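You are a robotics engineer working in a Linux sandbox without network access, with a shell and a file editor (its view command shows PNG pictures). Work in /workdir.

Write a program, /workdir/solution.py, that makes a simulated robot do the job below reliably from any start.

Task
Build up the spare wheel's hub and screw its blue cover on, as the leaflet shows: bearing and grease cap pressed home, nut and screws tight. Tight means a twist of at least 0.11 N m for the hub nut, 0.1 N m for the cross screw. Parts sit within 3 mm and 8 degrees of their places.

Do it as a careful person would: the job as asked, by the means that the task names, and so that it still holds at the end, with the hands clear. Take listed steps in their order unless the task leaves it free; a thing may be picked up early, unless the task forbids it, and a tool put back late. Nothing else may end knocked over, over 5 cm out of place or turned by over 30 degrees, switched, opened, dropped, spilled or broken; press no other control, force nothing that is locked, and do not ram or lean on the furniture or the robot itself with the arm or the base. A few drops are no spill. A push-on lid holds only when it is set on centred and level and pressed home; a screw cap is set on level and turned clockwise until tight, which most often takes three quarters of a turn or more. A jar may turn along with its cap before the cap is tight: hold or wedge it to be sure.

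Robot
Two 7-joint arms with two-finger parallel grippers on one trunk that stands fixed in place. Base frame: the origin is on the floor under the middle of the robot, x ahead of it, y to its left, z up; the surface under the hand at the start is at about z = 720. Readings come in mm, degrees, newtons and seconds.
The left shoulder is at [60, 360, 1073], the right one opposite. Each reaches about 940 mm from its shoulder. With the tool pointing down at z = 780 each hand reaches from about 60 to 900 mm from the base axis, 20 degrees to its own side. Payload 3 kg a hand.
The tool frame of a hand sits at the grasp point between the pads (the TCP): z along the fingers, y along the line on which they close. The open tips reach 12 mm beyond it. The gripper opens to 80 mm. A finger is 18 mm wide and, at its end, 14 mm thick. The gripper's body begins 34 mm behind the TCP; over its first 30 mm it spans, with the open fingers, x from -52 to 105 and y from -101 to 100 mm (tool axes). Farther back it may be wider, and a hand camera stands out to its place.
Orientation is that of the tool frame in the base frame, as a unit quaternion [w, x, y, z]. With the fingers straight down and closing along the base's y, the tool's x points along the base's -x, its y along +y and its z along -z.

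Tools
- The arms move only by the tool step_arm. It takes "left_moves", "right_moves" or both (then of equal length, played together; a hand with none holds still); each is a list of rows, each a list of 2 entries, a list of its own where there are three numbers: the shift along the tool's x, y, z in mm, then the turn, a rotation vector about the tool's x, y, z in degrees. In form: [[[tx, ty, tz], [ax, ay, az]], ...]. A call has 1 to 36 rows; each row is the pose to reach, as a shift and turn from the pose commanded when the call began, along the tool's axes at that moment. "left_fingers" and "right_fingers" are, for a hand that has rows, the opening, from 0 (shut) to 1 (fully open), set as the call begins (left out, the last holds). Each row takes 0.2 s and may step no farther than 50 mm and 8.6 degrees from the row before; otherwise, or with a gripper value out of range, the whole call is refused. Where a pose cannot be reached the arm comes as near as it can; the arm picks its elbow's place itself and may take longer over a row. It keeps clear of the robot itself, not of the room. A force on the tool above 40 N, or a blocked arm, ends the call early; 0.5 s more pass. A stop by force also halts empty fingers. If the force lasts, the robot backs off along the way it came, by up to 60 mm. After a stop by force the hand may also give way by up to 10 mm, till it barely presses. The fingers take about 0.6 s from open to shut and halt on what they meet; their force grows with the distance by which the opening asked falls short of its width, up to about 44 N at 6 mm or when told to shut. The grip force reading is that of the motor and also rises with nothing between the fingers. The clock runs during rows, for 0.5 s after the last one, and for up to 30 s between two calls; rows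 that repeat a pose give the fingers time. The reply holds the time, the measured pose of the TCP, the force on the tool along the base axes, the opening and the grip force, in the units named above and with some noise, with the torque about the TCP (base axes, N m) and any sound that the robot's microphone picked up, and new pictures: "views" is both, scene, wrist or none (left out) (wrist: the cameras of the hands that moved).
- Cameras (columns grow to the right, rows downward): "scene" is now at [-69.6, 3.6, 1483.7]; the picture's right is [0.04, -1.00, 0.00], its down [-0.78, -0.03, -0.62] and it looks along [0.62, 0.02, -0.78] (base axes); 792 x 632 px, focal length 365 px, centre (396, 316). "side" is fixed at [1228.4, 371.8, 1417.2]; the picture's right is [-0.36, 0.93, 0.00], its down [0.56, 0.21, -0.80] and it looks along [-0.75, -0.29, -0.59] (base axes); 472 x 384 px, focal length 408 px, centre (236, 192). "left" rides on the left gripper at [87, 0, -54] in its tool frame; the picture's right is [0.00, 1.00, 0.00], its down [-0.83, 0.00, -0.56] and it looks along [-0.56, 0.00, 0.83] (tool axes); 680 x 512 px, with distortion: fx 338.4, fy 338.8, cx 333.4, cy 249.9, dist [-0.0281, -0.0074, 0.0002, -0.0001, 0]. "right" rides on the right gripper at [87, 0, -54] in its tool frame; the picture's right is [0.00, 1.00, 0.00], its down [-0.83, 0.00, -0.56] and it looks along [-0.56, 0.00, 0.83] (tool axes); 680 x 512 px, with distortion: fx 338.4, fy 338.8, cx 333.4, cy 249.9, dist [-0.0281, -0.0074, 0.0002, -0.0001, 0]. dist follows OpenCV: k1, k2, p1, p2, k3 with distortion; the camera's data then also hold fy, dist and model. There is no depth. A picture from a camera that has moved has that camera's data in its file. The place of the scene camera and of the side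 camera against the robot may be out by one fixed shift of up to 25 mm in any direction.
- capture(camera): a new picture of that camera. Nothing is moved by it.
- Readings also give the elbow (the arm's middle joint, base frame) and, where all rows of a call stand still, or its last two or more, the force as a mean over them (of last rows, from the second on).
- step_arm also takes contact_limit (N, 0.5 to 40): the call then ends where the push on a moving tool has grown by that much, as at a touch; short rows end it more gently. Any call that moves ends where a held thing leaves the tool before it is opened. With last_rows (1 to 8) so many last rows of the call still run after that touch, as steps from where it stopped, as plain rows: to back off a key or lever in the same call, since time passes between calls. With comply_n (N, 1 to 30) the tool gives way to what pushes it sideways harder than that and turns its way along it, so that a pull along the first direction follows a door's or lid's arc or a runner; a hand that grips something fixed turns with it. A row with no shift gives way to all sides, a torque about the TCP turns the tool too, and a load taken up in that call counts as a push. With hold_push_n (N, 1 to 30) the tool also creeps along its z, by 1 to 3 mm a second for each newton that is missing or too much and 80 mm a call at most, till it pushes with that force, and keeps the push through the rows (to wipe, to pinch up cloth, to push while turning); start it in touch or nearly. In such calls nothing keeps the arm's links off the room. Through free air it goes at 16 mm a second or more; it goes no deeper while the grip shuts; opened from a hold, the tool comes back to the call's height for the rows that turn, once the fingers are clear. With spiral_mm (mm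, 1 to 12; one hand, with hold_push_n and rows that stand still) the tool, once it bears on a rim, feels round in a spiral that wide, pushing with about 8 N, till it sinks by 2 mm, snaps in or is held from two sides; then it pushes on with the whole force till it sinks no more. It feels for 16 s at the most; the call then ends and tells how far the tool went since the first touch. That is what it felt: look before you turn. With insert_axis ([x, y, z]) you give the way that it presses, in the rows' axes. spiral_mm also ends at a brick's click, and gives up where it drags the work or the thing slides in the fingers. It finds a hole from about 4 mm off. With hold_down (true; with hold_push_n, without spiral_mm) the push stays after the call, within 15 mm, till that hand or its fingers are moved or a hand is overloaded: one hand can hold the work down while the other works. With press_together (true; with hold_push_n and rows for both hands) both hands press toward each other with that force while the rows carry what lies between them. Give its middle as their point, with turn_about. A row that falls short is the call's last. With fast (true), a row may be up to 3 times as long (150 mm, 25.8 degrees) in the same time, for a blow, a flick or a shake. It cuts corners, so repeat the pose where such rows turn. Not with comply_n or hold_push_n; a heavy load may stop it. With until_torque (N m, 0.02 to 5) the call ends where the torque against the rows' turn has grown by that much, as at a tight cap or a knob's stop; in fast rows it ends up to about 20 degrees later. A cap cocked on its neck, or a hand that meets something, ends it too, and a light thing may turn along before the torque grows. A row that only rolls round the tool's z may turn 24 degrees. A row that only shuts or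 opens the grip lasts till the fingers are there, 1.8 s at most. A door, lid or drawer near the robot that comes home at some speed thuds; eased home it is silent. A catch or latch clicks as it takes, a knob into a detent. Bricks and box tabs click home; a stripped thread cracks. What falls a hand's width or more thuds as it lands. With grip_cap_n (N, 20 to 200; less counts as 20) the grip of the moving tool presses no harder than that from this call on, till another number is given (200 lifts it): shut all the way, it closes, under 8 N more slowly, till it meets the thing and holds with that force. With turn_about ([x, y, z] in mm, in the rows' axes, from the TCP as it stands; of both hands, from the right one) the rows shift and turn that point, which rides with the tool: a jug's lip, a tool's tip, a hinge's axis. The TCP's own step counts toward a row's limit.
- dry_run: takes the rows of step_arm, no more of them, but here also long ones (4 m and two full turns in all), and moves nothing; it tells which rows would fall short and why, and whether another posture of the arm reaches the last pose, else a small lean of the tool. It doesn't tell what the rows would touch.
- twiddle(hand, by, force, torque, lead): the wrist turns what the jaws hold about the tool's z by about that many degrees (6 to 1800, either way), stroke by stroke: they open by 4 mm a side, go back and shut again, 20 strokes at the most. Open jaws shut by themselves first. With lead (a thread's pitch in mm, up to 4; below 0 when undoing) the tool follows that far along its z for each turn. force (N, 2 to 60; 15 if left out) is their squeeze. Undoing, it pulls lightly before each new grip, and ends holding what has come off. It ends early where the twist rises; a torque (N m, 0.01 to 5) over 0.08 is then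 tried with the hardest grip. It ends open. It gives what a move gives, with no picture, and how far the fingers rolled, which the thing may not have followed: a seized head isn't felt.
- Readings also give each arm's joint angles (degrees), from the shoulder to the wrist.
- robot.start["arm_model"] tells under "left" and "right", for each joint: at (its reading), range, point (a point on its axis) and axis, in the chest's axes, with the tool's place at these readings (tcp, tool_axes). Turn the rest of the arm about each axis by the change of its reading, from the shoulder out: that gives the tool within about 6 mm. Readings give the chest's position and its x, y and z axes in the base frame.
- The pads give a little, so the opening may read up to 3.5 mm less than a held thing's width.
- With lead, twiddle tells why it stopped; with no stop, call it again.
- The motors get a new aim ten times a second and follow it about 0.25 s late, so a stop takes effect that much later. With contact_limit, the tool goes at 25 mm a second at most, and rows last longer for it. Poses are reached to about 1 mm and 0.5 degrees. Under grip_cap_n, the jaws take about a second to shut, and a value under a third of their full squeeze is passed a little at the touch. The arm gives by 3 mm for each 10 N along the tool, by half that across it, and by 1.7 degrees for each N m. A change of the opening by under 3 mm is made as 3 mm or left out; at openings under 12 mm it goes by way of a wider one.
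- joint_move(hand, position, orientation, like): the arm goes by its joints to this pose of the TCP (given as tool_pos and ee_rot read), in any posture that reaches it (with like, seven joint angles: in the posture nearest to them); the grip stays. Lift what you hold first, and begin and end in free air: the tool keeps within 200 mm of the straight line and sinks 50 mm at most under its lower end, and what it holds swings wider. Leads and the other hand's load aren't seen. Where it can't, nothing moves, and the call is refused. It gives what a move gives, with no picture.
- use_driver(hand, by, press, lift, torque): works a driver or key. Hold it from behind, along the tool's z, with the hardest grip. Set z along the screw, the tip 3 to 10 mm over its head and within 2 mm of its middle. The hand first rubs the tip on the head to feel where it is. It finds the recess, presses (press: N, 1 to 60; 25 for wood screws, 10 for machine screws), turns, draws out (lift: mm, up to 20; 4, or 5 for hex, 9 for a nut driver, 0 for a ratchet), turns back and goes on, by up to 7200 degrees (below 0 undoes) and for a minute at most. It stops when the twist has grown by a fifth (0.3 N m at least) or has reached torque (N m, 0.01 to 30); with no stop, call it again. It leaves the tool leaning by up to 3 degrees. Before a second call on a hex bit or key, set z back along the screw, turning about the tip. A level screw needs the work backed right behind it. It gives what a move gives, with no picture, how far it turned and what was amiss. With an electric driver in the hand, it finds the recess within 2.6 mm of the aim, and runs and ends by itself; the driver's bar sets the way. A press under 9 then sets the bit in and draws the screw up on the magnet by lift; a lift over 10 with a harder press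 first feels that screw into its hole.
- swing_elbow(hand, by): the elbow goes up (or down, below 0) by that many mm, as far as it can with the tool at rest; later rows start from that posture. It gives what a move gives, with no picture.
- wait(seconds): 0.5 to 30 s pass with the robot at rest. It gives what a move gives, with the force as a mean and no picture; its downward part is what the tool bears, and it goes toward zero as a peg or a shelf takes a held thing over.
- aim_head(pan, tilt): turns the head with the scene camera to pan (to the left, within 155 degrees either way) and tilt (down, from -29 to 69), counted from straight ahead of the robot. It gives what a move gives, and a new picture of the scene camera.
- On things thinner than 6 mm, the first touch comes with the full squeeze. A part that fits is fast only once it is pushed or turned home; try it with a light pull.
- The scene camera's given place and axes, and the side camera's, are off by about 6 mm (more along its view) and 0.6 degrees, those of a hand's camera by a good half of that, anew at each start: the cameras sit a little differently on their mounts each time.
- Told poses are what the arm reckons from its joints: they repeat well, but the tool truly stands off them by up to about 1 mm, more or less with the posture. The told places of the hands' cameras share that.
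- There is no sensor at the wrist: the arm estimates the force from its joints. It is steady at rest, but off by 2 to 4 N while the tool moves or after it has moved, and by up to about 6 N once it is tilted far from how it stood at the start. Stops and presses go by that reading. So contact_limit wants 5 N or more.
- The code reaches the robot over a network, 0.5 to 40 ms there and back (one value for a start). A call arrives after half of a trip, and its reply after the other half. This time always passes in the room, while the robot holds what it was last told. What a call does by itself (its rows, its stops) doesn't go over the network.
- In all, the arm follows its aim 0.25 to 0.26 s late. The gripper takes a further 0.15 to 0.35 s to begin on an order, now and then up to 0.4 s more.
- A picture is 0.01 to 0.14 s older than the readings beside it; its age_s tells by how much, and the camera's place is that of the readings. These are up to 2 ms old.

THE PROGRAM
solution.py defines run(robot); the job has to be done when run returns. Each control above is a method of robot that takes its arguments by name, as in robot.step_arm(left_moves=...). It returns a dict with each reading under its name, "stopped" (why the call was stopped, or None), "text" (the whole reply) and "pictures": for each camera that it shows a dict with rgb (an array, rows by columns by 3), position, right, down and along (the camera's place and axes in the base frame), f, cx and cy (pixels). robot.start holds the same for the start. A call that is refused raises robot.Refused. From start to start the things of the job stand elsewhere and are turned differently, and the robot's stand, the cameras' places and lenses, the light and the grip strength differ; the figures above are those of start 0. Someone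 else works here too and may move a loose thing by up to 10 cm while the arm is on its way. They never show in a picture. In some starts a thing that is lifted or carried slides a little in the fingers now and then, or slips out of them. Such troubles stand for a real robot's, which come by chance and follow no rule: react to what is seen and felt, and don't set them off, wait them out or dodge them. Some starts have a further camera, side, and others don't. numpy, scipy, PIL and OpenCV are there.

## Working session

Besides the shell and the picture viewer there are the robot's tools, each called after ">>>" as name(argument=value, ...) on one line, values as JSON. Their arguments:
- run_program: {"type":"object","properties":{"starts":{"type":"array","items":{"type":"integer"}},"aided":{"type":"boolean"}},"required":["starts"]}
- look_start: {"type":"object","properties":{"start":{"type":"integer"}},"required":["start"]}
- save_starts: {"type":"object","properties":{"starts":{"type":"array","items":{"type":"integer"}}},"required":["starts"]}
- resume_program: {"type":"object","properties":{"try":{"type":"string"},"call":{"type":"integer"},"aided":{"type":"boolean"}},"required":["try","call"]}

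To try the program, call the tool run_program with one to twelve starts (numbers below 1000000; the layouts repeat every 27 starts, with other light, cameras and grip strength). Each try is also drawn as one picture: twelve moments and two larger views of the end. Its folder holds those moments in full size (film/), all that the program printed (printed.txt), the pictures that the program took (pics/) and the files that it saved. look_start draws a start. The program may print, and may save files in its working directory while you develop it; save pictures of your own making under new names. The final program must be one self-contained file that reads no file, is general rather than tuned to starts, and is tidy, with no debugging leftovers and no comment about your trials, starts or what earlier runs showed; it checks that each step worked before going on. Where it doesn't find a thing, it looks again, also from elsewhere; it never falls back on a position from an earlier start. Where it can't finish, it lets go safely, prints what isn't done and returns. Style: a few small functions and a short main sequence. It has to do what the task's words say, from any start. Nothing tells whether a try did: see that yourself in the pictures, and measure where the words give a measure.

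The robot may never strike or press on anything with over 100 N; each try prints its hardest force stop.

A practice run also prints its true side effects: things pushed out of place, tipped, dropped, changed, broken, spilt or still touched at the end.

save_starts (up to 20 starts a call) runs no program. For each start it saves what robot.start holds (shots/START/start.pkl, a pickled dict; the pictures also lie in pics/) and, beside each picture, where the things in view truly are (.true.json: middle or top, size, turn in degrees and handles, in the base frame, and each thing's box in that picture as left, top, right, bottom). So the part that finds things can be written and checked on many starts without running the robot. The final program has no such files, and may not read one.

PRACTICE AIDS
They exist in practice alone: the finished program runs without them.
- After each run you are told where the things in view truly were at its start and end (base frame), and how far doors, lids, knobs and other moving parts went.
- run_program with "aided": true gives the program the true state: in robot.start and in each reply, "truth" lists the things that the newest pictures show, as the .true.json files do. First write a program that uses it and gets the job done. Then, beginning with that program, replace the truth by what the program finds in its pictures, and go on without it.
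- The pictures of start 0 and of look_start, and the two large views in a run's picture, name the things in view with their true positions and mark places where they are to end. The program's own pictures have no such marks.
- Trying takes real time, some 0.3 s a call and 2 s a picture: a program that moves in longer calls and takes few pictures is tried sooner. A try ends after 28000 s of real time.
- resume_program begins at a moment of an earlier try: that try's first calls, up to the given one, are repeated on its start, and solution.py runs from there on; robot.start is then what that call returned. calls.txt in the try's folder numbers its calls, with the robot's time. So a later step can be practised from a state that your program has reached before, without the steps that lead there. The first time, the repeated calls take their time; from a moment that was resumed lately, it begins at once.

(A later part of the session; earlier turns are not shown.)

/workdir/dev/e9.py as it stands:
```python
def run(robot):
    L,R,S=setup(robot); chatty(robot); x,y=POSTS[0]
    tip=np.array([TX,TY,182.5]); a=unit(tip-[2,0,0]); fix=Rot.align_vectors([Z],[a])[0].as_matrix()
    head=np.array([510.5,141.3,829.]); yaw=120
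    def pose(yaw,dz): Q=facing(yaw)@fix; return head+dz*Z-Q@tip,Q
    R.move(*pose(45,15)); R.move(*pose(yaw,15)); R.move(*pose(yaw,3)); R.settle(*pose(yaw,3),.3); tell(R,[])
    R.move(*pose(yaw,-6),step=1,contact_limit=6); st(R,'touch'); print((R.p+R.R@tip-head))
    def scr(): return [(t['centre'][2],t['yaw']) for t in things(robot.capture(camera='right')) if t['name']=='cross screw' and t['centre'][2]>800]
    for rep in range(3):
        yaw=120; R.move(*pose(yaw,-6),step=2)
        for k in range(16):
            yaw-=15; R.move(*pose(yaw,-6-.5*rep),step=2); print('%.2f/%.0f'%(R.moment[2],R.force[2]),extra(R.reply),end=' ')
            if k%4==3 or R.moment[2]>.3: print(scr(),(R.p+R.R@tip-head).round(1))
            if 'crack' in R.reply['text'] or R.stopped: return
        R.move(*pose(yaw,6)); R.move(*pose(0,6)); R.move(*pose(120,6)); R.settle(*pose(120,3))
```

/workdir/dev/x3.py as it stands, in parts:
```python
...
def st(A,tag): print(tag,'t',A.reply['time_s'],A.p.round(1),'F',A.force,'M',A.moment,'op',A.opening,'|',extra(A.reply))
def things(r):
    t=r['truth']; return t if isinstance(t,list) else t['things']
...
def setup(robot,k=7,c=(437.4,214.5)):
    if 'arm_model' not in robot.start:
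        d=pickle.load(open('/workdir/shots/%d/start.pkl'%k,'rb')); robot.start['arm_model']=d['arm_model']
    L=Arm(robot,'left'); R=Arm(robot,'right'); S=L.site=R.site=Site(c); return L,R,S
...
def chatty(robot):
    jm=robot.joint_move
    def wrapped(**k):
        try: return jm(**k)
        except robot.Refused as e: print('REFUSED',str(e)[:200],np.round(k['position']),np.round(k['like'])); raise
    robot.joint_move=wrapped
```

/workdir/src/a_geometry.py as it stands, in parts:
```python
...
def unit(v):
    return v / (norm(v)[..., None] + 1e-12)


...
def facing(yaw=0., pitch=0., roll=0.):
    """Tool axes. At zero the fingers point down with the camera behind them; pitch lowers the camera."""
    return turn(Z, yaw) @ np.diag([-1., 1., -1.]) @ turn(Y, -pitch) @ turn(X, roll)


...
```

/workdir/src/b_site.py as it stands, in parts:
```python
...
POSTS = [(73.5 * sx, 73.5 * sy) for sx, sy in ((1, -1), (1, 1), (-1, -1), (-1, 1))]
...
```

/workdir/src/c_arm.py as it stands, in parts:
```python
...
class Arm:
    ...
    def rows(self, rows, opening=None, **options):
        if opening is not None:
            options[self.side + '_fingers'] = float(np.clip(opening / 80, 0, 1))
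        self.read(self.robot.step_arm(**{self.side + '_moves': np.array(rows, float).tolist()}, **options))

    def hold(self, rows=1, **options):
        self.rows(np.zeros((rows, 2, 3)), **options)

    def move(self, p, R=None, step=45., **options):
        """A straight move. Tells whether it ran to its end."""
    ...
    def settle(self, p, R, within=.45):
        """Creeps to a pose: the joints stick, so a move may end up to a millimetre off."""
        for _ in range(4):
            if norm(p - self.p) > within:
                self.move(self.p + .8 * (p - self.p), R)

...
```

```bash
cd /workdir; cat src/c_arm.py src/d_parts.py src/h_grasp.py
```

```text
# ---------------------------------------------------------------- moving an arm

class Arm:
    """One arm. Every move is reckoned from the pose that was last measured."""

    def __init__(self, robot, side):
        self.robot, self.side, self.site = robot, side, None
        start = robot.start
        self.chain = Chain(start['arm_model'][side], np.array(start['chest position']), np.array(start['chest axes']))
        self.read(start)

    def read(self, reply):
        def value(name):
            return np.array(reply[f'{self.side}_{name}'], float)
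        self.reply, self.stopped = reply, reply.get('stopped')
        self.p, self.R = value('tool_pos'), Rot.from_quat(np.roll(value('ee_rot'), -1)).as_matrix()
        self.q, self.force, self.moment = value('joint angles'), value('force'), value('moment')
        self.opening = float(value('opening'))

    def rows(self, rows, opening=None, **options):
        if opening is not None:
            options[self.side + '_fingers'] = float(np.clip(opening / 80, 0, 1))
        self.read(self.robot.step_arm(**{self.side + '_moves': np.array(rows, float).tolist()}, **options))

    def hold(self, rows=1, **options):
        self.rows(np.zeros((rows, 2, 3)), **options)

    def move(self, p, R=None, step=45., **options):
        """A straight move. Tells whether it ran to its end."""
        R = self.R if R is None else R
        change = np.array([(p - self.p) @ self.R, Rot.from_matrix(self.R.T @ R).as_rotvec(degrees=True)])
        count = int(np.ceil(max(norm(change[0]) / step, norm(change[1]) / 8.4, 1)))
        self.rows([change * (i + 1) / count for i in range(min(count, 36))], **options)
        if count > 36 and not self.stopped:
            return self.move(p, R, step, **options)
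        return not self.stopped

    def settle(self, p, R, within=.45):
        """Creeps to a pose: the joints stick, so a move may end up to a millimetre off."""
        for _ in range(4):
            if norm(p - self.p) > within:
                self.move(self.p + .8 * (p - self.p), R)

    def spin(self, degrees, lead_in=0, **options):
        """Rolls the tool about its z, after lead_in rows that leave the fingers time."""
        count = int(np.ceil(abs(degrees) / options.pop('step', 23.9)))
        turns = np.r_[np.zeros(lead_in), np.arange(1, count + 1) / count * degrees]
        self.rows([[np.zeros(3), Z * a] for a in turns], **options)

    def link_clearance(self, q):
        _, _, points, axes = self.chain.forward(q)
        outward = axes[5] * (1 if self.side == 'left' else -1)
        balls = [points[3] + 60 * axes[3], points[3] - 60 * axes[3], points[5] + 30 * outward,
                 points[5] - 75 * outward, (points[3] + points[5]) / 2, points[6], points[6] + 40 * axes[6]]
        balls = np.array(balls)
        return np.minimum(self.site.distance(balls), self.site.floor_distance(balls)).min(0) - 57

    def postures(self, p, R):
        """Joint angles that reach a pose clear of the room, the best first, and what they cost."""
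        q = self.chain.inverse(p, R)
        margin = np.minimum(q - self.chain.low, self.chain.high - q)
        q, margin = q[margin.min(1) > 4], margin[margin.min(1) > 4]
        if not len(q):
            return q, np.zeros(0)
        clear = self.link_clearance(q)
        shoulder, _, _, elbow, _, wrist, _ = self.chain.forward(q)[2]
        swing = angle_about(unit(wrist - shoulder), Z, elbow - shoulder)
        cost = ((np.maximum(25 - margin, 0) / 15) ** 2).sum(1) + (np.maximum(50 - clear, 0) / 25) ** 2
        cost += (swing / 30) ** 2 + (q[:, 2] / 90) ** 2 + (q[:, 4] / 120) ** 2 + np.exp(-(q[:, 5] / 10) ** 2)
        order = [i for i in np.argsort(cost) if clear[i] > 12 and abs(swing[i]) < 60 and abs(q[i, 2]) < 100]
        return q[order], cost[order]

    def effort(self, p, R):
        costs = self.postures(p, R)[1]
        return costs[0] if len(costs) else np.inf

    def way_is_free(self, first, last):
        """Whether the joints can go straight from one posture to another."""
        q = np.linspace(first, last, 24)
        p, R, _, _ = self.chain.forward(q)
        hand = hand_points(p, R, self.opening)
        near = np.minimum(self.site.distance(hand), self.site.floor_distance(hand) - 25).min(1)
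        for part in self.site.parts:
            near = np.minimum(near, part.distance(hand).min(1))
        near = np.minimum(near, self.link_clearance(q))
        ramp = 2.5 * np.minimum(np.arange(24), np.arange(24)[::-1])
        needed = np.minimum(25, min(near[0], near[-1]) - 2 + ramp)
        stray = norm(np.cross(p - p[0], unit(p[-1] - p[0]))).max()
        return (near >= needed).all() and stray < 160 and p[:, 2].min() > min(p[0, 2], p[-1, 2]) - 35

    def by_joints(self, q, p=None, R=None):
        if p is None:
            p, R = (value[0] for value in self.chain.forward(q[None])[:2])
        orientation = np.roll(Rot.from_matrix(R).as_quat(), 1).tolist()
        try:
            self.read(self.robot.joint_move(hand=self.side, position=p.tolist(), orientation=orientation,
                                            like=q.tolist()))
        except self.robot.Refused:
            return False
        return not self.stopped

    def detours(self, p, R):
        """Postures to pass through where the straight way to a pose is not free."""
        for rise, retreat in ((60, 0), (60, 60), (130, 60), (130, 150)):
            for place, axes in (((self.p + p) / 2, None), (p, R), (self.p, self.R), (self.site.at(30, 130, 0), None)):
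                top = max(self.p[2], p[2]) + rise
                place = np.r_[place[:2], min(top, 1080)] - retreat * self.site.axes[:, 1]
                yield from self.postures(place, facing() if axes is None else axes)[0][:1]

    def travel(self, p, R):
        """Goes through free air to a pose, in a good posture. Tells whether it got there."""
        for q in self.postures(p, R)[0][:16:5]:
            if not self.way_is_free(self.q, q):
                via = next((v for v in self.detours(p, R) if self.way_is_free(self.q, v) and self.way_is_free(v, q)), None)
                if via is None or not self.by_joints(via):
                    continue
            if self.by_joints(q, p, R):
                return True
        return False


# ---------------------------------------------------------------- the parts

class Kind:
    """A part's shape: cylinders (radius, from, to) along its axis, the widest first, and how hard it is held."""

    def __init__(self, name, bodies, bore=0., squeeze=None, two_sided=True):
        self.name, self.bodies, self.bore, self.two_sided = name, bodies, bore, two_sided
        self.radius = bodies[0][0]
        self.half = bodies[0][2]
        self.shut = 0. if squeeze is None else 2 * self.radius - squeeze


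BEARING = Kind('bearing', [(16, -5, 5)], bore=6)
SPACER = Kind('spacer', [(10, -5, 5)], bore=6.5)
SEAL = Kind('dust seal', [(17, -3.5, 3.5)], bore=10.5, squeeze=5)
WASHER = Kind('washer', [(12, -1, 1)], bore=6.5)
NUT = Kind('hub nut', [(10.3, -5, 5)], bore=6)
CAP = Kind('grease cap', [(25.5, -19.5, 19.5)], two_sided=False)
BUSH = Kind('rubber bush', [(8, -5, 5)], bore=3.2, squeeze=4)
SCREW = Kind('screw', [(5.5, 7, 11), (2.6, -11, 7)], two_sided=False)


class Part:
    """A part where it was seen; axis points to its top."""

    def __init__(self, kind, centre, axis=Z):
        self.kind, self.centre, self.axis = kind, np.array(centre, float), unit(np.array(axis, float))
        if kind.two_sided and self.axis[2] < 0:
            self.axis = -self.axis

    @property
    def tilt(self):
        return angle(self.axis, Z)

    def distance(self, points):
        return np.min([cylinder_distance(points, self.centre + self.axis * (a + b) / 2, self.axis, r, (b - a) / 2)
                       for r, a, b in self.kind.bodies], axis=0)

    def depth(self, way=Z):
        """How far the part reaches from its centre against a direction."""
        c = self.axis @ way
        return max(r * np.sqrt(max(1 - c * c, 0)) - min(a * c, b * c) for r, a, b in self.kind.bodies)


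# ---------------------------------------------------------------- planning a grasp

class Grasp:
    def __init__(self, part, p, R, opening):
        self.part, self.p, self.R, self.opening = part, p, R, opening
        self.offset, self.axis = (part.centre - p) @ R, part.axis @ R
        self.way_in = unit(R[:, 2] - Z)

    def before(self, distance):
        return self.p - self.way_in * distance


def room(site, p, R, opening, parts):
    """For rows of tool poses: the hand's clearance from what is fixed, and from the loose parts."""
    hand = hand_points(p, R, opening)
    fixed = np.minimum(site.distance(hand), site.floor_distance(hand) + 2.2).min(-1)
    near = [part for part in parts if norm(part.centre - p).min() < 160]
    return fixed, np.min([part.distance(hand).min(-1) for part in near] + [fixed + 50], axis=0)


def grasp_poses(site, part, leans, lowest):
    """Tool poses that have the part's widest side between the pads, and the length of that side which they hold."""
    kind, (u, v) = part.kind, across(part.axis)
    level = unit(np.cross(part.axis, Z)) if part.tilt > 5 else site.axes[:, 0]
    level = unit(level - part.axis * (level @ part.axis))
    around, lean, sideways = grid(np.arange(0, 360, 10), leans, (-5, -2.5, 0, 2.5, 5)).T
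    y = turn(part.axis, around) @ level
    z = -part.axis * np.cos(np.radians(lean))[:, None] - np.cross(y, part.axis) * np.sin(np.radians(lean))[:, None]
    R = np.stack([np.cross(y, z), y, z], -1)
    keep = (z[:, 2] < -.6) & (np.abs(y[:, 2]) < .3)
    R, sideways, lean = R[keep], sideways[keep], lean[keep]
    _, a, b = kind.bodies[0]
    a = max(a, b - 22)
    line = part.centre + np.linspace(a, b, 21)[:, None] * part.axis
    p = line[10] - R[:, :, 0] * sideways[:, None] - R[:, :, 2] * (TIP - max((b - a) / 2, 4.5))
    half = kind.radius + 5
    corners = p[:, None] + grid((-9, 9), (-half - 14, -half, half, half + 14), (TIP,)) @ R.swapaxes(1, 2)
    short = 1.2 - site.floor_distance(corners).min(1)
    if part.tilt < 30:
        short = np.maximum(short, lowest - ((corners - part.centre) @ part.axis).min(1) - kind.half)
    p = p - R[:, :, 2] * (np.maximum(short, 0) / -R[:, 2, 2])[:, None]
    on_pad = (line - p[:, None]) @ R
    held = ((np.abs(on_pad[..., 0]) < 7.5) & (on_pad[..., 2] < TIP - 1) & (on_pad[..., 2] > -7)).mean(1)
    return p, R, lean, sideways, held * (b - a) / min(b - a, 8)


def grasps(arm, part, leans, lowest=-9.):
    """Grasps that are free and in reach, the best first. leans: the allowed angles between tool and part."""
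    site = arm.site
    others = [other for other in site.parts if other is not part]
    p, R, lean, sideways, hold = grasp_poses(site, part, leans, lowest)
    cost = (angle(R[:, :, 2], -Z) / 30) ** 2 + (R[:, 2, 1] / .12) ** 2 + (sideways / 5) ** 2
    cost += 6 * (1 - np.minimum(hold, 1)) ** 2 + np.where(hold < .4, np.inf, 0)
    body = p[:, None] + BODY @ R.swapaxes(1, 2)
    cost[(site.local(body)[..., 1].max(1) > site.wall - 2.5) | (site.floor_distance(body).min(1) < 2)] = np.inf
    order = np.argsort(cost)[:min(np.isfinite(cost).sum(), 700)]
    if not len(order):
        return
    p, R, cost, opening = p[order], R[order], cost[order], 2 * part.kind.radius + 10
    for back in (0, 12, 35):
        fixed, loose = room(site, p - unit(R[:, :, 2] - Z) * back, R, opening, others)
        cost += (np.maximum(7 - fixed, 0) / 3) ** 2 + (np.maximum(6 - loose, 0) / 3) ** 2
        cost[(fixed < 2.4) | (loose < .5)] = np.inf
    order = np.argsort(cost)[:np.isfinite(cost).sum()]
    for batch in range(0, min(len(order), 240), 40):
        rated = sorted((cost[i] + .6 * arm.effort(p[i], R[i]), i) for i in order[batch:batch + 40])
        for total, i in rated:
            grasp = Grasp(part, p[i], R[i], opening)
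            if np.isfinite(total) and np.isfinite(arm.effort(grasp.before(50), R[i])):
                yield grasp
```

```bash
cd /workdir; sed -i 's/\[TX,TY,182.5\]/[10.6,-6.2,182.5]/' dev/e9.py; cat dev/mk.sh dev/p.sh; dev/mk.sh dev/x3.py dev/e9.py
```

```text
#!/bin/bash
# mk.sh extra files... : src modules + extras -> solution.py
cd /workdir; cat $(ls src/[a-y]*.py) "$@" > solution.py; python -m py_compile solution.py && wc -l solution.py
#!/bin/bash
# print the last run's output
d=$(ls -d /workdir/runs/* | tail -1); echo $d; cat $d/printed.txt
477 solution.py
```

>>> resume_program(try="022_start7", call=396, aided=true)

```text
start 7: the program ran to its end; ended at 619 s after 17 calls; force stops 1, the hardest at 41 N; side effects: fw driver is still touched; picture: runs/025_start7/film.png
truly, at the start (base frame, mm): spacer middle [601.0, 540.0, 737.0], turned -175.0 degrees; dust seal middle [652.0, 560.0, 735.0], turned -30.0 degrees; axle washer middle [562.0, 495.0, 743.0], turned -90.0 degrees; rubber bush middle [491.0, 645.0, 737.0], turned 145.0 degrees; rubber bush middle [460.0, 591.0, 737.0], turned -167.0 degrees; rubber bush middle [487.0, 536.0, 737.0], turned -90.0 degrees; rubber bush middle [605.0, 492.0, 737.0], turned -37.0 degrees; blue cover middle [452.0, -150.0, 772.0], turned -90.0 degrees; ball bearing middle [666.0, 471.0, 737.0], turned 89.0 degrees; hub nut middle [562.0, 555.0, 737.0], turned -90.0 degrees; grease cap middle [589.0, 654.0, 751.0], turned 146.0 degrees; cross screw middle [394.0, 619.0, 736.0], turned 20.0 degrees; cross screw middle [394.0, 589.0, 736.0], turned -82.0 degrees; cross screw middle [432.0, 536.0, 743.0], turned -90.0 degrees; cross screw middle [432.0, 489.0, 743.0], turned -90.0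 degrees; spare wheel middle [437.0, 215.0, 779.0], turned -90.0 degrees
truly, at the end (base frame, mm): rubber bush middle [363.0, 289.0, 816.0], turned -35.0 degrees; rubber bush middle [510.0, 289.0, 816.0], turned -90.0 degrees; blue cover middle [434.0, 215.0, 837.0], turned -89.0 degrees; grease cap middle [437.0, 215.0, 803.0], turned -35.0 degrees; cross screw middle [394.0, 620.0, 736.0], turned 76.0 degrees; cross screw middle [395.0, 589.0, 736.0], turned -27.0 degrees; cross screw middle [432.0, 536.0, 743.0], turned -90.0 degrees; cross screw middle [510.0, 141.0, 817.0], turned -90.0 degrees; cross screwdriver middle [515.0, 144.0, 929.0], turned 44.0 degrees; spare wheel middle [437.0, 215.0, 779.0], turned -90.0 degrees; wheel board middle [432.0, 195.0, 738.0], turned -90.0 degrees; leaflet middle [810.0, 249.0, 853.0], turned -92.0 degrees
   truth []
touch t 612.5 [ 509.8  143.7 1009.6] F [-0.3  0.  -0.2] M [ 0.03 -0.05  0.14] op 32.6 | stopped in row 10 (right hand): the force on the tool changed by as much as was asked; the commanded pose now lies on the row's line, as far along as the tool got
[ 0.86  0.29 -2.29]
-0.03/12  0.01/17  0.15/23  0.14/27  [(817.0, -59.0)] [ 0.5 -0.3 -2.6]
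0.18/35  0.18/2 stopped in row 2 (right hand): the force on the tool passed its limit at 41 N (the readings are from after the stop); the commanded pose is now the measured one
```

```bash
cd /workdir; cat dev/e6.py; echo ------; cat dev/e7.py; echo -----; cat dev/e5.py | head -40; for r in 017 018 019 020 021; do echo == $r; cat runs/${r}_start7/printed.txt | cut -c1-260 | head -30; done
```

```text
def run(robot):
    L=Arm(robot,'left'); R=Arm(robot,'right'); w=np.array([437.4,214.5,777.7])
    L.go([w[0],w[1],866],down(0),turn=8.4,fingers=34); L.go([w[0],w[1],826]); st(L,'at nut')
    for k in range(2):
        L.last=robot.twiddle(hand='left',by=1800,force=15,torque=.2,lead=1.5); L.sync(); st(L,'tw'); tell(L,['hub nut'])
        if L.last['stopped'] or 'why' in L.last['text'] or L.last.get('fingers rolled',0)<900: break
    L.go(L.p+[0,0,70],fingers=70); L.go(L.p,down(0),turn=8.4); L.view(w+[0,0,30],130,down(0,10))
    Q=down(90,15); c=np.array([589,654,751.])
    L.go([w[0],w[1],920]); L.go([c[0],c[1]-40,900],Q,turn=8.4,fingers=70); L.go(c+[0,0,8]-Q[:,2]*40); L.go(c+[0,0,8],step=10,hold=1); L.grip(0,1); st(L,'cap')
    L.go(c+[0,-5,30]); L.go([c[0],c[1]-40,900]); L.go([w[0],w[1],900]); L.go([w[0],w[1],w[2]+45+27],hold=1); tell(L,['grease cap'])
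    L.go(L.p+[0,0,-50],step=4,contact_limit=8); st(L,'touch'); tell(L,['grease cap'])
    L.grip(70,3); L.go(L.p+[0,0,50]); L.go(L.p,down(90),fingers=20); tell(L,['grease cap'])
    L.go(L.p+[0,0,-50],step=4,contact_limit=8); st(L,'touch')
    for f in (10,20,30):
        L.grip(20,10,hold_push_n=f); st(L,'press%d'%f); L.sync(); tell(L,['grease cap'])
    L.go(L.p+[0,0,60]); st(L,'up'); tell(L,['grease cap','hub nut'])
    L.view(w+[0,0,30],130,down(90,10))
------
def run(robot):
    L=Arm(robot,'left'); R=Arm(robot,'right')
    R.go([420,-360,1080],down(),step=48)
    def e(tag): print(tag,L.last['time_s'],(L.pos()-L.p).round(1),Rot.from_matrix(L.rot()@L.R.T).as_rotvec(degrees=True).round(2),'F',L.g('force'),'M',L.g('moment'))
    L.go([437,215,900],down(),step=48); e('arr')
    for k in range(2): L.grip(20,1); e('hold')
    for d in ([0,0,-30],[.5,0,0],[.5,0,0],[-.5,0,0],[-.5,0,0],[0,.5,0],[0,-1,0],[0,0,.5],[0,0,-1],[0,0,30],[20,0,0],[-20,0,0],[0,20,0],[0,-20,0]):
        L.go(L.p+d); e(str(d))
    r=robot.dry_run(left_moves=[[[-100,300,0],[0,0,-80]]]); print({k:v for k,v in r.items() if k not in('pictures','truth')})
    r=robot.dry_run(left_moves=[[[-600,300,100],[0,0,-80]]]); print({k:v for k,v in r.items() if k not in('pictures','truth')})
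    def j(tag): print(tag,L.last['time_s'],L.pos(),L.g('joint angles'),L.g('elbow'),L.g('moment'))
    j('0')
    for a in (30,60,30,0,-60,-120,-180,-120,-60,0):
        n=int(np.ceil(abs(Rot.from_matrix(L.R.T@down(a)).magnitude())/np.radians(23.9)))
        L.go(L.p,down(a),turn=23.9); j(a)
    for p,Q in (([600,600,850],down(90,15)),([450,640,800],down(90,30)),([380,600,800],down(60,30)),([700,500,800],down(0,-40)),([437,215,900],down(0,35)),([437,215,900],down(0,-45)),([437,215,900],down(0,0))):
        L.go(p,Q,step=48,turn=8.4); j('p')
    L.last=robot.swing_elbow(hand='left',by=100); j('swing'); print(extra(L.last))
-----
def run(robot):
    L=Arm(robot,'left'); R=Arm(robot,'right')
    T={}
    for t in things(robot.start): T.setdefault(t['name'],[]).append(np.array(t['centre']))
    w=T['blue cover'][0]+[-15,365,0]; w[2]=778
    R.go([420,-360,1080],down(),step=48)
    m,w=calibrate(L,w)
    for name,h,width,depth,Q in (('ball bearing',10,32,5,down(60)),('spacer',10,20,6,down(0)),('dust seal',7,34,5,down(0)),('axle washer',2,24,3,down(0)),('hub nut',10,19,7,down(30))):
        c=T[name][0]; print('=====',name)
        pick(L,c,c[2]+h/2,Q,width,depth,grip_cap_n=20 if name=='dust seal' else 200)
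        L.go([w[0],w[1],890],down(0),step=48,turn=8.4)
        z=lambda bottom: bottom+h-depth+12
        L.go([w[0],w[1],z(w[2]+43)],hold=1); tell(L,[name])
        touch(L,45); st(L,'touch'); print('   bottom at z0+',L.pos()[2]-z(w[2]))
        if name=='hub nut':
            tell(L,[name])
            L.last=robot.twiddle(hand='left',by=1800,force=15,torque=.15,lead=1.5); L.sync(); print(L.last['text'])
            L.go(L.p+[0,0,40],fingers=40); tell(L,[name]); break
        L.grip(width+8,3); L.go(L.p+[0,0,25]); tell(L,[name])
        if name=='ball bearing':
            L.grip(16,3); touch(L,40); st(L,'touch')
            L.grip(16,8,hold_push_n=15); st(L,'press15'); L.grip(16,8,hold_push_n=30); st(L,'press30'); print(L.last['text']); L.sync()
            L.go(L.p+[0,0,40],fingers=50); tell(L,[name])
== 017
   truth [('cross screw', [510.0, 288.0, 822.0], 0, 0.0)]
stroke 0 512.1 op 9.4 9.4 M 0.07 0.01 F [-0.6  0.1  1.2] [510.6 288.1 840. ] 
   truth [('cross screw', [510.0, 288.0, 821.0], 0, 124.0)]
stroke 1 522.0 op 9.4 9.4 M -0.09 -0.01 F [ 3.2  2.  -0.4] [511.1 288.1 839. ] 
   truth [('cross screw', [510.0, 288.0, 820.0], 0, -115.0)]
stroke 2 531.7 op 9.4 9.4 M -0.05 0.08 F [ 2.3 -3.1  2.1] [510.3 288.  838.2] 
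   truth [('cross screw', [510.0, 288.0, 820.0], 0, 8.0)]
stroke 3 541.0 op 9.4 9.4 M -0.03 -0.06 F [-0.1  0.9  1.5] [510.3 287.9 838.3] 
   truth [('cross screw', [510.0, 288.0, 819.0], 0, 128.0)]
stroke 4 550.0 op 9.4 9.4 M 0.07 -0.13 F [ 0.7 -2.3  0.5] [509.9 288.1 837.3] 
   truth [('cross screw', [510.0, 288.0, 818.0], 0, -112.0)]
stroke 5 559.2 op 9.4 9.4 M 0.08 -0.02 F [ 1.3 -2.6  0.3] [510.6 288.  836.1] 
   truth [('cross screw', [510.0, 288.0, 818.0], 0, 12.0)]
stroke 6 568.2 op 9.2 9.2 M -0.07 0.0 F [-2.6 -0.4  0.8] [510.1 287.8 836.3] 
   truth [('cross screw', [510.0, 288.0, 817.0], 0, 131.0)]
stroke 7 577.6 op 9.4 9.4 M -0.06 -0.02 F [-0.6  0.9  2.3] [510.4 287.9 835.7] 
   truth [('cross screw', [510.0, 288.0, 816.0], 0, -85.0)]
stroke 8 587.2 op 9.2 8.8 M -0.05 -0.13 F [ 5.1  1.3 -4.1] [510.1 287.7 836.3] stopped in row 11 (left hand): the force on the tool passed its limit at 40 N (the readings are from after the stop); the commanded pose is now the measured one
   truth [('cross screw', [510.0, 288.0, 816.0], 0, 170.0)]
== 018
start t 573.1 [510.1 288.4 836.1] F [-0.4  2.   0.7] M [-0.23 -0.12  0.  ] op 20.2 | 
flange t 574.4 [510.5 288.4 836. ] F [-0.8  1.8  1.4] M [-0.28 -0.18 -0.02] op 20.2 | stopped in row 3 (left hand): the force on the tool changed by as much as was asked; the commanded pose now lies on the row's line, as far along as the tool got
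   truth [('blue cover', [439.0, 213.0, 837.0], 0, -89.0), ('cross screw', [510.0, 288.0, 817.0], 0, 139.0)]
grip t 580.5 [510.5 288.3 837.3] F [1.2 0.6 1.8] M [-0.2  -0.3  -0.03] op 8.8 | 
11:0.02/8.8/0  22:0.03/8.8/-0  33:-0.08/8.8/1  45:-0.17/8.8/2     truth [('blue cover', [439.0, 213.0, 837.0], 0, -89.0), ('cross screw', [510.0, 288.0, 817.0], 0, 93.0)]
56:-0.04/8.8/0  67:0.08/8.8/1  79:0.01/8.8/0  90:-0.09/8.8/1     truth [('blue cover', [439.0, 213.0, 837.0], 0, -89.0), ('cross screw', [510.0, 288.0, 817.0], 0, 45.0)]
102:0.01/8.8/0  113:0.00/8.8/-0  124:-0.01/8.8/1  135:-0.02/8.8/-1     truth [('blue cover', [439.0, 213.0, 837.0], 0, -89.0), ('cross screw', [510.0, 288.0, 817.0], 0, 0.0)]
147:0.13/8.7/-1  158:0.16/8.7/-1  170:0.10/8.8/0  181:-0.07/9.4/1     truth [('blue cover', [439.0, 213.0, 837.0], 0, -89.0), ('cross screw', [510.0, 288.0, 817.0], 0, -17.0)]
192:-0.04/8.8/-0  203:-0.01/8.8/0  215:-0.16/8.8/1  225:0.01/8.5/2     truth [('blue cover', [439.0, 213.0, 837.0], 0, -89.0), ('cross screw', [510.0, 288.0, 817.0], 0, -36.0)]
grip t 603.5 [510.6 288.4 837.8] F [2.4 0.2 1.7] M [-0.02 -0.03  0.05] op 8.8 | 
11:0.23/8.8/4  22:0.12/8.8/1  34:0.06/8.8/1  45:0.17/8.8/2     truth [('blue cover', [438.0, 213.0, 837.0], 0, -89.0), ('cross screw', [510.0, 288.0, 816.0], 0, -70.0)]
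57:0.05/8.8/8  68:0.19/9.4/7  79:-0.01/8.8/-0  91:0.01/8.7/0     truth [('blue cover', [438.0, 213.0, 837.0], 0, -89.0), ('cross screw', [510.0, 288.0, 816.0], 0, -87.0)]
101:0.19/9.0/6  114:0.12/8.5/1  125:-0.14/8.3/0  136:0.09/8.8/2     truth [('blue cover', [438.0, 213.0, 837.0], 0, -89.0), ('cross screw', [510.0, 288.0, 816.0], 0, -87.0)]
147:0.01/8.8/1  159:0.23/9.4/1  170:0.09/8.8/6  181:0.03/8.8/2     truth [('blue cover', [438.0, 213.0, 837.0], 0, -89.0), ('cross screw', [510.0, 288.0, 817.0], 0, -88.0)]
192:0.14/8.5/0  203:0.01/8.5/0  215:-0.10/9.0/0  226:0.16/8.8/1     truth [('blue cover', [438.0, 213.0, 837.0], 0, -89.0), ('cross screw', [510.0, 288.0, 817.0], 0, -88.0)]
== 019
start t 575.3 [510.4 288.  836.6] F [-0.7  1.4  0.5] M [-0.19 -0.16  0.01] op 20.2 | 
   truth [('blue cover', [439.0, 212.0, 837.0], 0, -89.0), ('cross screw', [510.0, 288.0, 817.0], 0, 139.0)]
tw 0.06 t 592.0 [510.5 288.2 837. ] F [-0.7  0.5 -0.6] M [0.   0.08 0.01] op 16.2 | fingers rolled: 139.0 ; strokes: 3 ; stopped: the twist at the wrist rose to the torque asked for
   truth [('blue cover', [438.0, 212.0, 837.0], 0, -89.0), ('cross screw', [510.0, 288.0, 817.0], 0, 3.0)]
{'stopped': 'the twist at the wrist rose to the torque asked for', 'fingers rolled': 139.0, 'strokes': 3}
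tw 0.12 t 605.7 [510.2 288.4 836.9] F [-0.9  1.6 -0.4] M [-0.07 -0.19  0.14] op 16.2 | fingers rolled: 22.0 ; strokes: 2 ; stopped: the twist at the wrist rose to the torque asked for
   truth [('blue cover', [438.0, 212.0, 837.0], 0, -89.0), ('cross screw', [510.0, 288.0, 817.0], 0, -10.0)]
{'stopped': 'the twist at the wrist rose to the torque asked for', 'fingers rolled': 22.0, 'strokes': 2}
tw 0.20 t 623.3 [510.4 287.9 837.3] F [ 0.3 -0.3  0.1] M [ 0.02  0.02 -0.17] op 16.9 | fingers rolled: 76.0 ; strokes: 3 ; stopped: the twist at the wrist rose to the torque asked for
   truth [('blue cover', [438.0, 212.0, 837.0], 0, -89.0), ('cross screw', [510.0, 288.0, 817.0], 0, -13.0)]
{'stopped': 'the twist at the wrist rose to the torque asked for', 'fingers rolled': 76.0, 'strokes': 3}
tw 0.40 t 663.9 [509.5 288.9 838.3] F [-0.6  0.5 -0.3] M [-0.19 -0.1  -0.05] op 16.2 | fingers rolled: 500.0 ; strokes: 5
   truth [('blue cover', [438.0, 212.0, 837.0], 0, -89.0), ('cross screw', [510.0, 288.0, 817.0], 0, -31.0)]
{'stopped': None, 'fingers rolled': 500.0, 'strokes': 5}
== 020
Traceback (most recent call last):
  File "solution.py", line 460, in run
    must(L.travel(p+70*Z,Q)); print(L.q); L.hold(2,opening=56); tell(L,['cross screwdriver']); L.move(p+20*Z,Q); L.move(p,Q,step=5); L.hold(3,opening=0); st(L,'grip'); L.move(p+150*Z,Q); tell(L,['cross screwdriver'])
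    ~~~~^^^^^^^^^^^^^^^^^^^^
  File "solution.py", line 444, in must
    if not ok: raise GiveUp('move failed')
               ^^^^^^^^^^^^^^^^^^^^^^^^^^^
<run_path>.GiveUp: move failed
== 021
REFUSED it found no way there; nothing moved [337. 510. 822.] [-127.   14.   84.  167.  -51.   18.  -83.]
REFUSED it found no way there; nothing moved [337. 510. 822.] [-128.   22.   83.  165.  -62.   24.  -76.]
False [  8.5 -23.6   1.8 141.8   0.8  61.7   9.8] [ 467.7  284.5 1080. ]
[  -5.8    1.3  -21.1  161.7  -12.2   31.3 -105.7]
   truth [('cross screwdriver', [337.0, 540.0, 747.0], 0, 90.0)]
grip t 589.0 [338.  510.7 752. ] F [-0.7  1.2  0.3] M [-0.17 -0.1   0.07] op 29.8 | 
   truth [('cross screwdriver', [336.0, 540.0, 897.0], 2, 89.0)]
[  15.4   10.4    0.3  117.9   51.7   68.2 -107.8]
0.248317986814575
[ 38.    2.8  -9.7 118.6  56.   49.3 -81.5]
   truth [('cross screwdriver', [558.0, 108.0, 996.0], 45, 89.0)]
at t 599.4 [ 559.1   53.  1053.4] F [ 0.4 -1.4 -2.3] M [0.26 0.2  0.17] op 56.6 | 
[-0.12  0.4   0.09]
grip t 601.1 [ 558.1   52.3 1053.4] F [-1.1  0.5 -1.9] M [0.35 0.38 0.19] op 33.1 | 
   truth [('cross screwdriver', [559.0, 108.0, 996.0], 45, 89.0)]
Traceback (most recent call last):
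  File "solution.py", line 472, in run
    x,y=POSTS[1]; must(R.travel(S.at(x,y,1040),facing(0))); print(R.q); T=tell(R,['cross screwdriver','cross screw']); print(T,R.p)
                  ~~~~^^^^^^^^^^^^^^^^^^^^^^^^^^^^^^^^^^^^
  File "solution.py", line 444, in must
    if not ok: raise GiveUp('move failed')
               ^^^^^^^^^^^^^^^^^^^^^^^^^^^
<run_path>.GiveUp: move failed
```

```bash
cd /workdir; cat runs/022_start7/printed.txt | cut -c1-250; echo; cat runs/023_start7/printed.txt | cut -c1-250;  cat runs/024_start7/printed.txt | cut -c1-250; tail -22 runs/025_start7/calls.txt | cut -c1-160
```

```text
in t 505.2 [510.3 141.3 838.4] F [0.1 1.5 1.3] M [-0.29  0.16  0.06] op 9.8 | stopped in row 10 (left hand): the force on the tool changed by as much as was asked; the commanded pose now lies on the row's line, as far along as the tool got
   truth [('cross screw', [510.0, 141.0, 822.0], 0, 0.0)]
   truth [('blue cover', [434.0, 214.0, 837.0], 0, -90.0), ('cross screw', [510.0, 141.0, 818.0], 0, -7.0)]
grip t 593.8 [ 559.    53.2 1053.4] F [-2.5 -2.1  0.1] M [-0.04  0.12 -0.07] op 32.8 | 
[49.6 23.5 -2.  90.8  1.  65.7  2.4]
   truth [('cross screw', [394.0, 620.0, 736.0], 80, 76.0), ('cross screw', [395.0, 589.0, 736.0], 80, -27.0), ('cross screw', [432.0, 536.0, 743.0], 0, -90.0), ('cross screw', [510.0, 141.0, 818.0], 0, -8.0), ('cross screwdriver', [511.0, 138.0, 959
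[{'name': 'cross screwdriver', 'centre': [511.0, 138.0, 959.0], 'size': [204.0, 34.0, 31.0], 'yaw': -50.0, 'tilt': 90, 'foot_top_z': [856.0, 1061.0], 'handles': [[510.0, 139.0, 1015.0]]}] [ 510.6  140.2 1039.5]
REFUSED it found no way there; nothing moved [ 511.  200. 1011.] [ 15.  -7.   4. 137.   1.  51. -71.]
REFUSED it found no way there; nothing moved [ 511.  200. 1011.] [ 49.  -9. -29. 137.  -5.  51. -66.]
REFUSED it found no way there; nothing moved [ 511.  200. 1011.] [-30. -11.  48. 137.  11.  51. -78.]
REFUSED it found no way there; nothing moved [ 511.  200. 1011.] [ 79. -14. -58. 136. -15.  52. -59.]
Traceback (most recent call last):
  File "solution.py", line 478, in run
    Q=facing(-90,0); must(L.travel(S.at(x,y,850)-Q@(CAMERA+SIGHT*260),Q)); tell(L,[])
                     ~~~~^^^^^^^^^^^^^^^^^^^^^^^^^^^^^^^^^^^^^^^^^^^^^^^^
  File "solution.py", line 444, in must
    if not ok: raise GiveUp('move failed')
               ^^^^^^^^^^^^^^^^^^^^^^^^^^^
<run_path>.GiveUp: move failed

[ 510.6  140.3 1039.8] [ 467.7  544.7 1000.7]
   truth [('cross screwdriver', [510.0, 142.0, 938.0], 90, -55.0)]
Traceback (most recent call last):
  File "solution.py", line 468, in run
    R.read(robot.use_driver(hand='right',by=720,press=10,torque=t)); st(R,'drv %.2f'%t); T=[(t['centre'],t['yaw']) for t in things(robot.capture(camera='right')) if t['name']=='cross screw' and t['centre'][2]>800]; print('   ',T)
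           ~~~~~~~~~~~~~~~~^^^^^^^^^^^^^^^^^^^^^^^^^^^^^^^^^^^^^^^
Refused: null is not a number from 0 to 20
[ 510.6  140.3 1039.8] [ 467.7  544.7 1000.7]
   truth [('cross screwdriver', [510.0, 142.0, 938.0], 90, -55.0)]
drv 0.10 t 668.5 [ 504.2  133.5 1006.1] F [-0.7  0.1  3.2] M [ 0.08 -0.04 -0.14] op 32.5 | turned: 0.0 ; stopped: the bit has found no recess
    [([510.0, 141.0, 818.0], -8.0)]
drv 0.20 t 701.0 [ 505.2  125.7 1005.3] F [-0.6 -0.6  3.2] M [0.15 0.08 0.12] op 32.4 | turned: 146.0 ; stopped: the bit has left its recess
    [([510.0, 141.0, 818.0], -8.0)]
drv 0.30 t 743.3 [ 516.6  126.1 1005.4] F [-0.5  1.7  2.5] M [-0.07  0.11 -0.06] op 32.4 | turned: 147.0 ; stopped: the bit has left its recess
    [([510.0, 141.0, 818.0], -8.0)]
drv 0.45 t 815.2 [ 517.2  116.8 1008.8] F [ 0.6  0.2 -1.1] M [0.1  0.23 0.08] op 32.2 | turned: 111.0
    [([510.0, 141.0, 818.0], -8.0)]
drv 0.70 t 824.0 [ 515.5  121.5 1005. ] F [-0.8  0.   2.3] M [ 0.08 -0.06 -0.05] op 32.1 | turned: 58.0 ; stopped: the bit has left its recess
    [([510.0, 141.0, 818.0], -8.0)]
drv 1.00 t 858.2 [ 520.7  123.6 1005.2] F [-1.   2.1  0.7] M [-0.26  0.24  0.12] op 32.1 | turned: 50.0 ; stopped: the bit has left its recess
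    [([510.0, 141.0, 818.0], -8.0)]
392 593.8 s step_arm
393 596.1 s step_arm
394 597.1 s step_arm
395 599.7 s joint_move
396 602.9 s joint_move
397 603.6 s step_arm
398 605.9 s step_arm
399 606.7 s step_arm
400 607.4 s step_arm
401 608.1 s step_arm
402 608.9 s step_arm
403 609.6 s step_arm
404 609.6 s capture
405 612.5 s step_arm
406 613.4 s step_arm
407 614.3 s step_arm
408 615.3 s step_arm
409 616.2 s step_arm
410 617.1 s step_arm
411 617.1 s capture
412 618.2 s step_arm
413 619.4 s step_arm
```

```bash
cd /workdir; cat > dev/e9.py <<'E'
def run(robot):
    L,R,S=setup(robot); chatty(robot); x,y=POSTS[0]
    tip=np.array([10.6,-6.2,182.5]); a=unit(tip-[2,0,0]); fix=Rot.align_vectors([Z],[a])[0].as_matrix()
    head=np.array([510.5,141.3,829.])
    def pose(yaw,dz): Q=facing(yaw)@fix; return head+dz*Z-Q@tip,Q
    def scr(): return [(t['centre'][2],t['yaw']) for t in things(robot.capture(camera='right')) if t['name']=='cross screw' and t['centre'][2]>800]
    def mz(n):
        M=[];F=[]
        for i in range(n): R.hold(1); M.append(R.moment[2]); F.append(R.force[2])
        return '%.3f+-%.3f F%.0f'%(np.mean(M),np.std(M),np.mean(F))
    def roll(deg,n): R.rows([[np.zeros(3),a*deg*(i+1)/n] for i in range(n)],turn_about=tip.tolist(),hold_push_n=12)
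    R.move(*pose(45,15)); R.move(*pose(120,15)); R.move(*pose(120,3)); R.settle(*pose(120,3),.3)
    print('free',mz(8)); print(robot.wait(seconds=2)['text'])
    R.move(*pose(120,-6),step=1,contact_limit=6); st(R,'touch')
    for k in range(8):
        roll(30,4); print(k,mz(4),scr() if k%2 else '',(R.p+R.R@tip-head).round(1),R.stopped)
    R.move(*pose(-120,6)); R.move(*pose(0,6)); R.move(*pose(150,6)); R.settle(*pose(150,3),.3); R.move(*pose(150,-6),step=1,contact_limit=6)
    for k in range(22):
        roll(30 if k<3 else 8,4 if k<3 else 1); print(k,mz(6),scr(),(R.p+R.R@tip-head).round(1),R.stopped,'crack' in R.reply['text'])
E
dev/mk.sh dev/x3.py dev/e9.py
```

```text
481 solution.py
```

>>> resume_program(try="022_start7", call=396, aided=true)

```text
start 7: the program ran to its end; ended at 783 s after 244 calls; force stops 0; side effects: fw driver is still touched; picture: runs/026_start7/film.png
truly, at the start (base frame, mm): spacer middle [601.0, 540.0, 737.0], turned -175.0 degrees; dust seal middle [652.0, 560.0, 735.0], turned -30.0 degrees; axle washer middle [562.0, 495.0, 743.0], turned -90.0 degrees; rubber bush middle [491.0, 645.0, 737.0], turned 145.0 degrees; rubber bush middle [460.0, 591.0, 737.0], turned -167.0 degrees; rubber bush middle [487.0, 536.0, 737.0], turned -90.0 degrees; rubber bush middle [605.0, 492.0, 737.0], turned -37.0 degrees; blue cover middle [452.0, -150.0, 772.0], turned -90.0 degrees; ball bearing middle [666.0, 471.0, 737.0], turned 89.0 degrees; hub nut middle [562.0, 555.0, 737.0], turned -90.0 degrees; grease cap middle [589.0, 654.0, 751.0], turned 146.0 degrees; cross screw middle [394.0, 619.0, 736.0], turned 20.0 degrees; cross screw middle [394.0, 589.0, 736.0], turned -82.0 degrees; cross screw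 middle [432.0, 536.0, 743.0], turned -90.0 degrees; cross screw middle [432.0, 489.0, 743.0], turned -90.0 degrees; spare wheel middle [437.0, 215.0, 779.0], turned -90.0 degrees
truly, at the end (base frame, mm): rubber bush middle [363.0, 142.0, 816.0], turned 152.0 degrees; rubber bush middle [511.0, 289.0, 816.0], turned -90.0 degrees; blue cover middle [435.0, 214.0, 837.0], turned -90.0 degrees; grease cap middle [437.0, 215.0, 803.0], turned -35.0 degrees; cross screw middle [394.0, 620.0, 736.0], turned 76.0 degrees; cross screw middle [395.0, 589.0, 736.0], turned -27.0 degrees; cross screw middle [432.0, 536.0, 743.0], turned -90.0 degrees; cross screw middle [510.0, 142.0, 817.0], turned 1.0 degrees; cross screwdriver middle [510.0, 136.0, 927.0], turned -92.0 degrees; spare wheel middle [437.0, 215.0, 779.0], turned -90.0 degrees; wheel board middle [432.0, 195.0, 738.0], turned -90.0 degrees; leaflet middle [810.0, 249.0, 853.0], turned -92.0 degrees
65, -0.5, -0.027]
right_force: [-1.7, 0.7, -0.2]
right_mean force: [-1.66, 0.68, -0.19]
right_moment: [-0.05, -0.09, 0.14]
right_opening: 32.6
right_grip_force: 52.4
right_joint angles: [38.8, 25.6, 10.4, 91.7, -1.7, 63.8, -70.9]
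right_elbow: [213.8, -217.0, 1323.0]
chest position: [0.0, 0.1, 1073.1]
chest axes: [[1.0, 0.0, 0.0], [0.0, 1.0, 0.0], [0.0, 0.0, 1.0]]
head pan, tilt: [11.0, 52.8]
stops so far: 5, the hardest at 63 N
touch t 620.0 [ 509.8  143.6 1009.7] F [-1.6  1.1  1.7] M [-0.01 -0.11  0.07] op 32.6 | stopped in row 10 (right hand): the force on the tool changed by as much as was asked; the commanded pose now lies on the row's line, as far along as the tool got
0 0.195+-0.005 F12  [ 1.6  1.7 -2.3] None
1 0.278+-0.013 F11 [(817.0, -54.0)] [ 2.1  0.7 -2.4] None
2 0.017+-0.008 F11  [ 2.  -0.3 -2.4] None
3 0.240+-0.000 F13 [(817.0, -110.0)] [ 1.5 -1.3 -2.7] None
4 0.148+-0.015 F10  [-0.6 -0.7 -3.1] None
5 0.122+-0.004 F10 [(817.0, -144.0)] [-0.7  1.5 -3.8] None
6 0.128+-0.013 F11  [-2.5  1.1 -4.2] None
7 0.100+-0.010 F8 [(817.0, 175.0)] [-1.5  1.1 -4.6] None
0 -0.012+-0.009 F10 [(817.0, -147.0)] [ 1.8  0.9 -4.4] None False
1 0.135+-0.013 F12 [(817.0, -177.0)] [ 2.3  0.3 -4.5] None False
2 -0.023+-0.016 F10 [(817.0, 153.0)] [ 1.9 -0.4 -4.7] None False
3 -0.128+-0.013 F13 [(817.0, 145.0)] [ 1.9 -0.7 -4.7] None False
4 -0.098+-0.012 F13 [(817.0, 137.0)] [ 2.  -0.9 -4.7] None False
5 0.072+-0.011 F11 [(817.0, 129.0)] [ 1.6 -1.  -4.7] None False
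6 0.163+-0.009 F13 [(817.0, 121.0)] [ 1.9 -1.2 -4.7] None False
7 -0.127+-0.011 F10 [(817.0, 113.0)] [ 1.6 -1.1 -4.9] None False
8 -0.068+-0.007 F13 [(817.0, 105.0)] [ 1.1 -1.3 -4.9] None False
9 -0.038+-0.007 F12 [(817.0, 97.0)] [ 1.  -1.2 -4.7] None False
10 0.168+-0.009 F12 [(817.0, 89.0)] [ 0.2 -1.4 -5. ] None False
11 -0.042+-0.007 F11 [(817.0, 81.0)] [ 0.2 -1.1 -4.8] None False
12 -0.027+-0.005 F10 [(817.0, 73.0)] [-0.3 -1.7 -4.8] None False
13 0.117+-0.007 F14 [(817.0, 65.0)] [-0.5 -1.2 -4.8] None False
14 0.118+-0.009 F11 [(817.0, 57.0)] [-0.8 -0.9 -4.7] None False
15 0.128+-0.009 F11 [(817.0, 49.0)] [-1.1 -0.3 -5.2] None False
16 0.068+-0.007 F14 [(817.0, 41.0)] [-1.4  0.  -4.9] None False
17 0.117+-0.005 F12 [(817.0, 33.0)] [-1.4  0.4 -5. ] None False
18 0.148+-0.007 F10 [(817.0, 25.0)] [-1.2  1.3 -5.1] None False
19 0.157+-0.009 F13 [(817.0, 17.0)] [-0.8  1.2 -5.2] None False
20 0.080+-0.006 F13 [(817.0, 9.0)] [-1.1  1.2 -5.1] None False
21 0.075+-0.005 F11 [(817.0, 1.0)] [-0.7  1.4 -5.1] None False
```

```bash
cd /workdir; tail -3 runs/026_start7/calls.txt; cat > dev/e9.py <<'E'
def run(robot):
    L,R,S=setup(robot); chatty(robot); x,y=POSTS[0]
    tip=np.array([10.6,-6.2,182.5]); a=unit(tip-[2,0,0]); fix=Rot.align_vectors([Z],[a])[0].as_matrix()
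    head=np.array([510.5,141.3,829.])
    def pose(yaw,dz): Q=facing(yaw)@fix; return head+dz*Z-Q@tip,Q
    def scr(): return [(t['centre'][2],t['yaw']) for t in things(robot.capture(camera='right')) if t['name']=='cross screw' and t['centre'][2]>800]
    def roll(deg,n): R.rows([[np.zeros(3),a*deg*(i+1)/n] for i in range(n)],turn_about=tip.tolist(),hold_push_n=20)
    def steps(n,d):
        for k in range(n):
            roll(d,1); print('%.2f'%R.moment[2],end=' ')
            if k%3==2: print('F%.0f'%R.force[2],scr(),R.stopped)
            if 'crack' in R.reply['text']: print('crack'); return
    steps(12,3); print(R.q)
    R.move(*pose(-128,6)); R.move(*pose(0,6)); R.move(*pose(142,6)); R.settle(*pose(142,3),.3); R.move(*pose(142,-7),step=1,contact_limit=6)
    steps(36,6)
E
dev/mk.sh dev/x3.py dev/e9.py; grep -n step_arm runs/026_start7/calls.txt | tail -1
```

```text
638 782.5 s step_arm
639 783.2 s step_arm
640 783.2 s capture
477 solution.py
639:639 783.2 s step_arm
```

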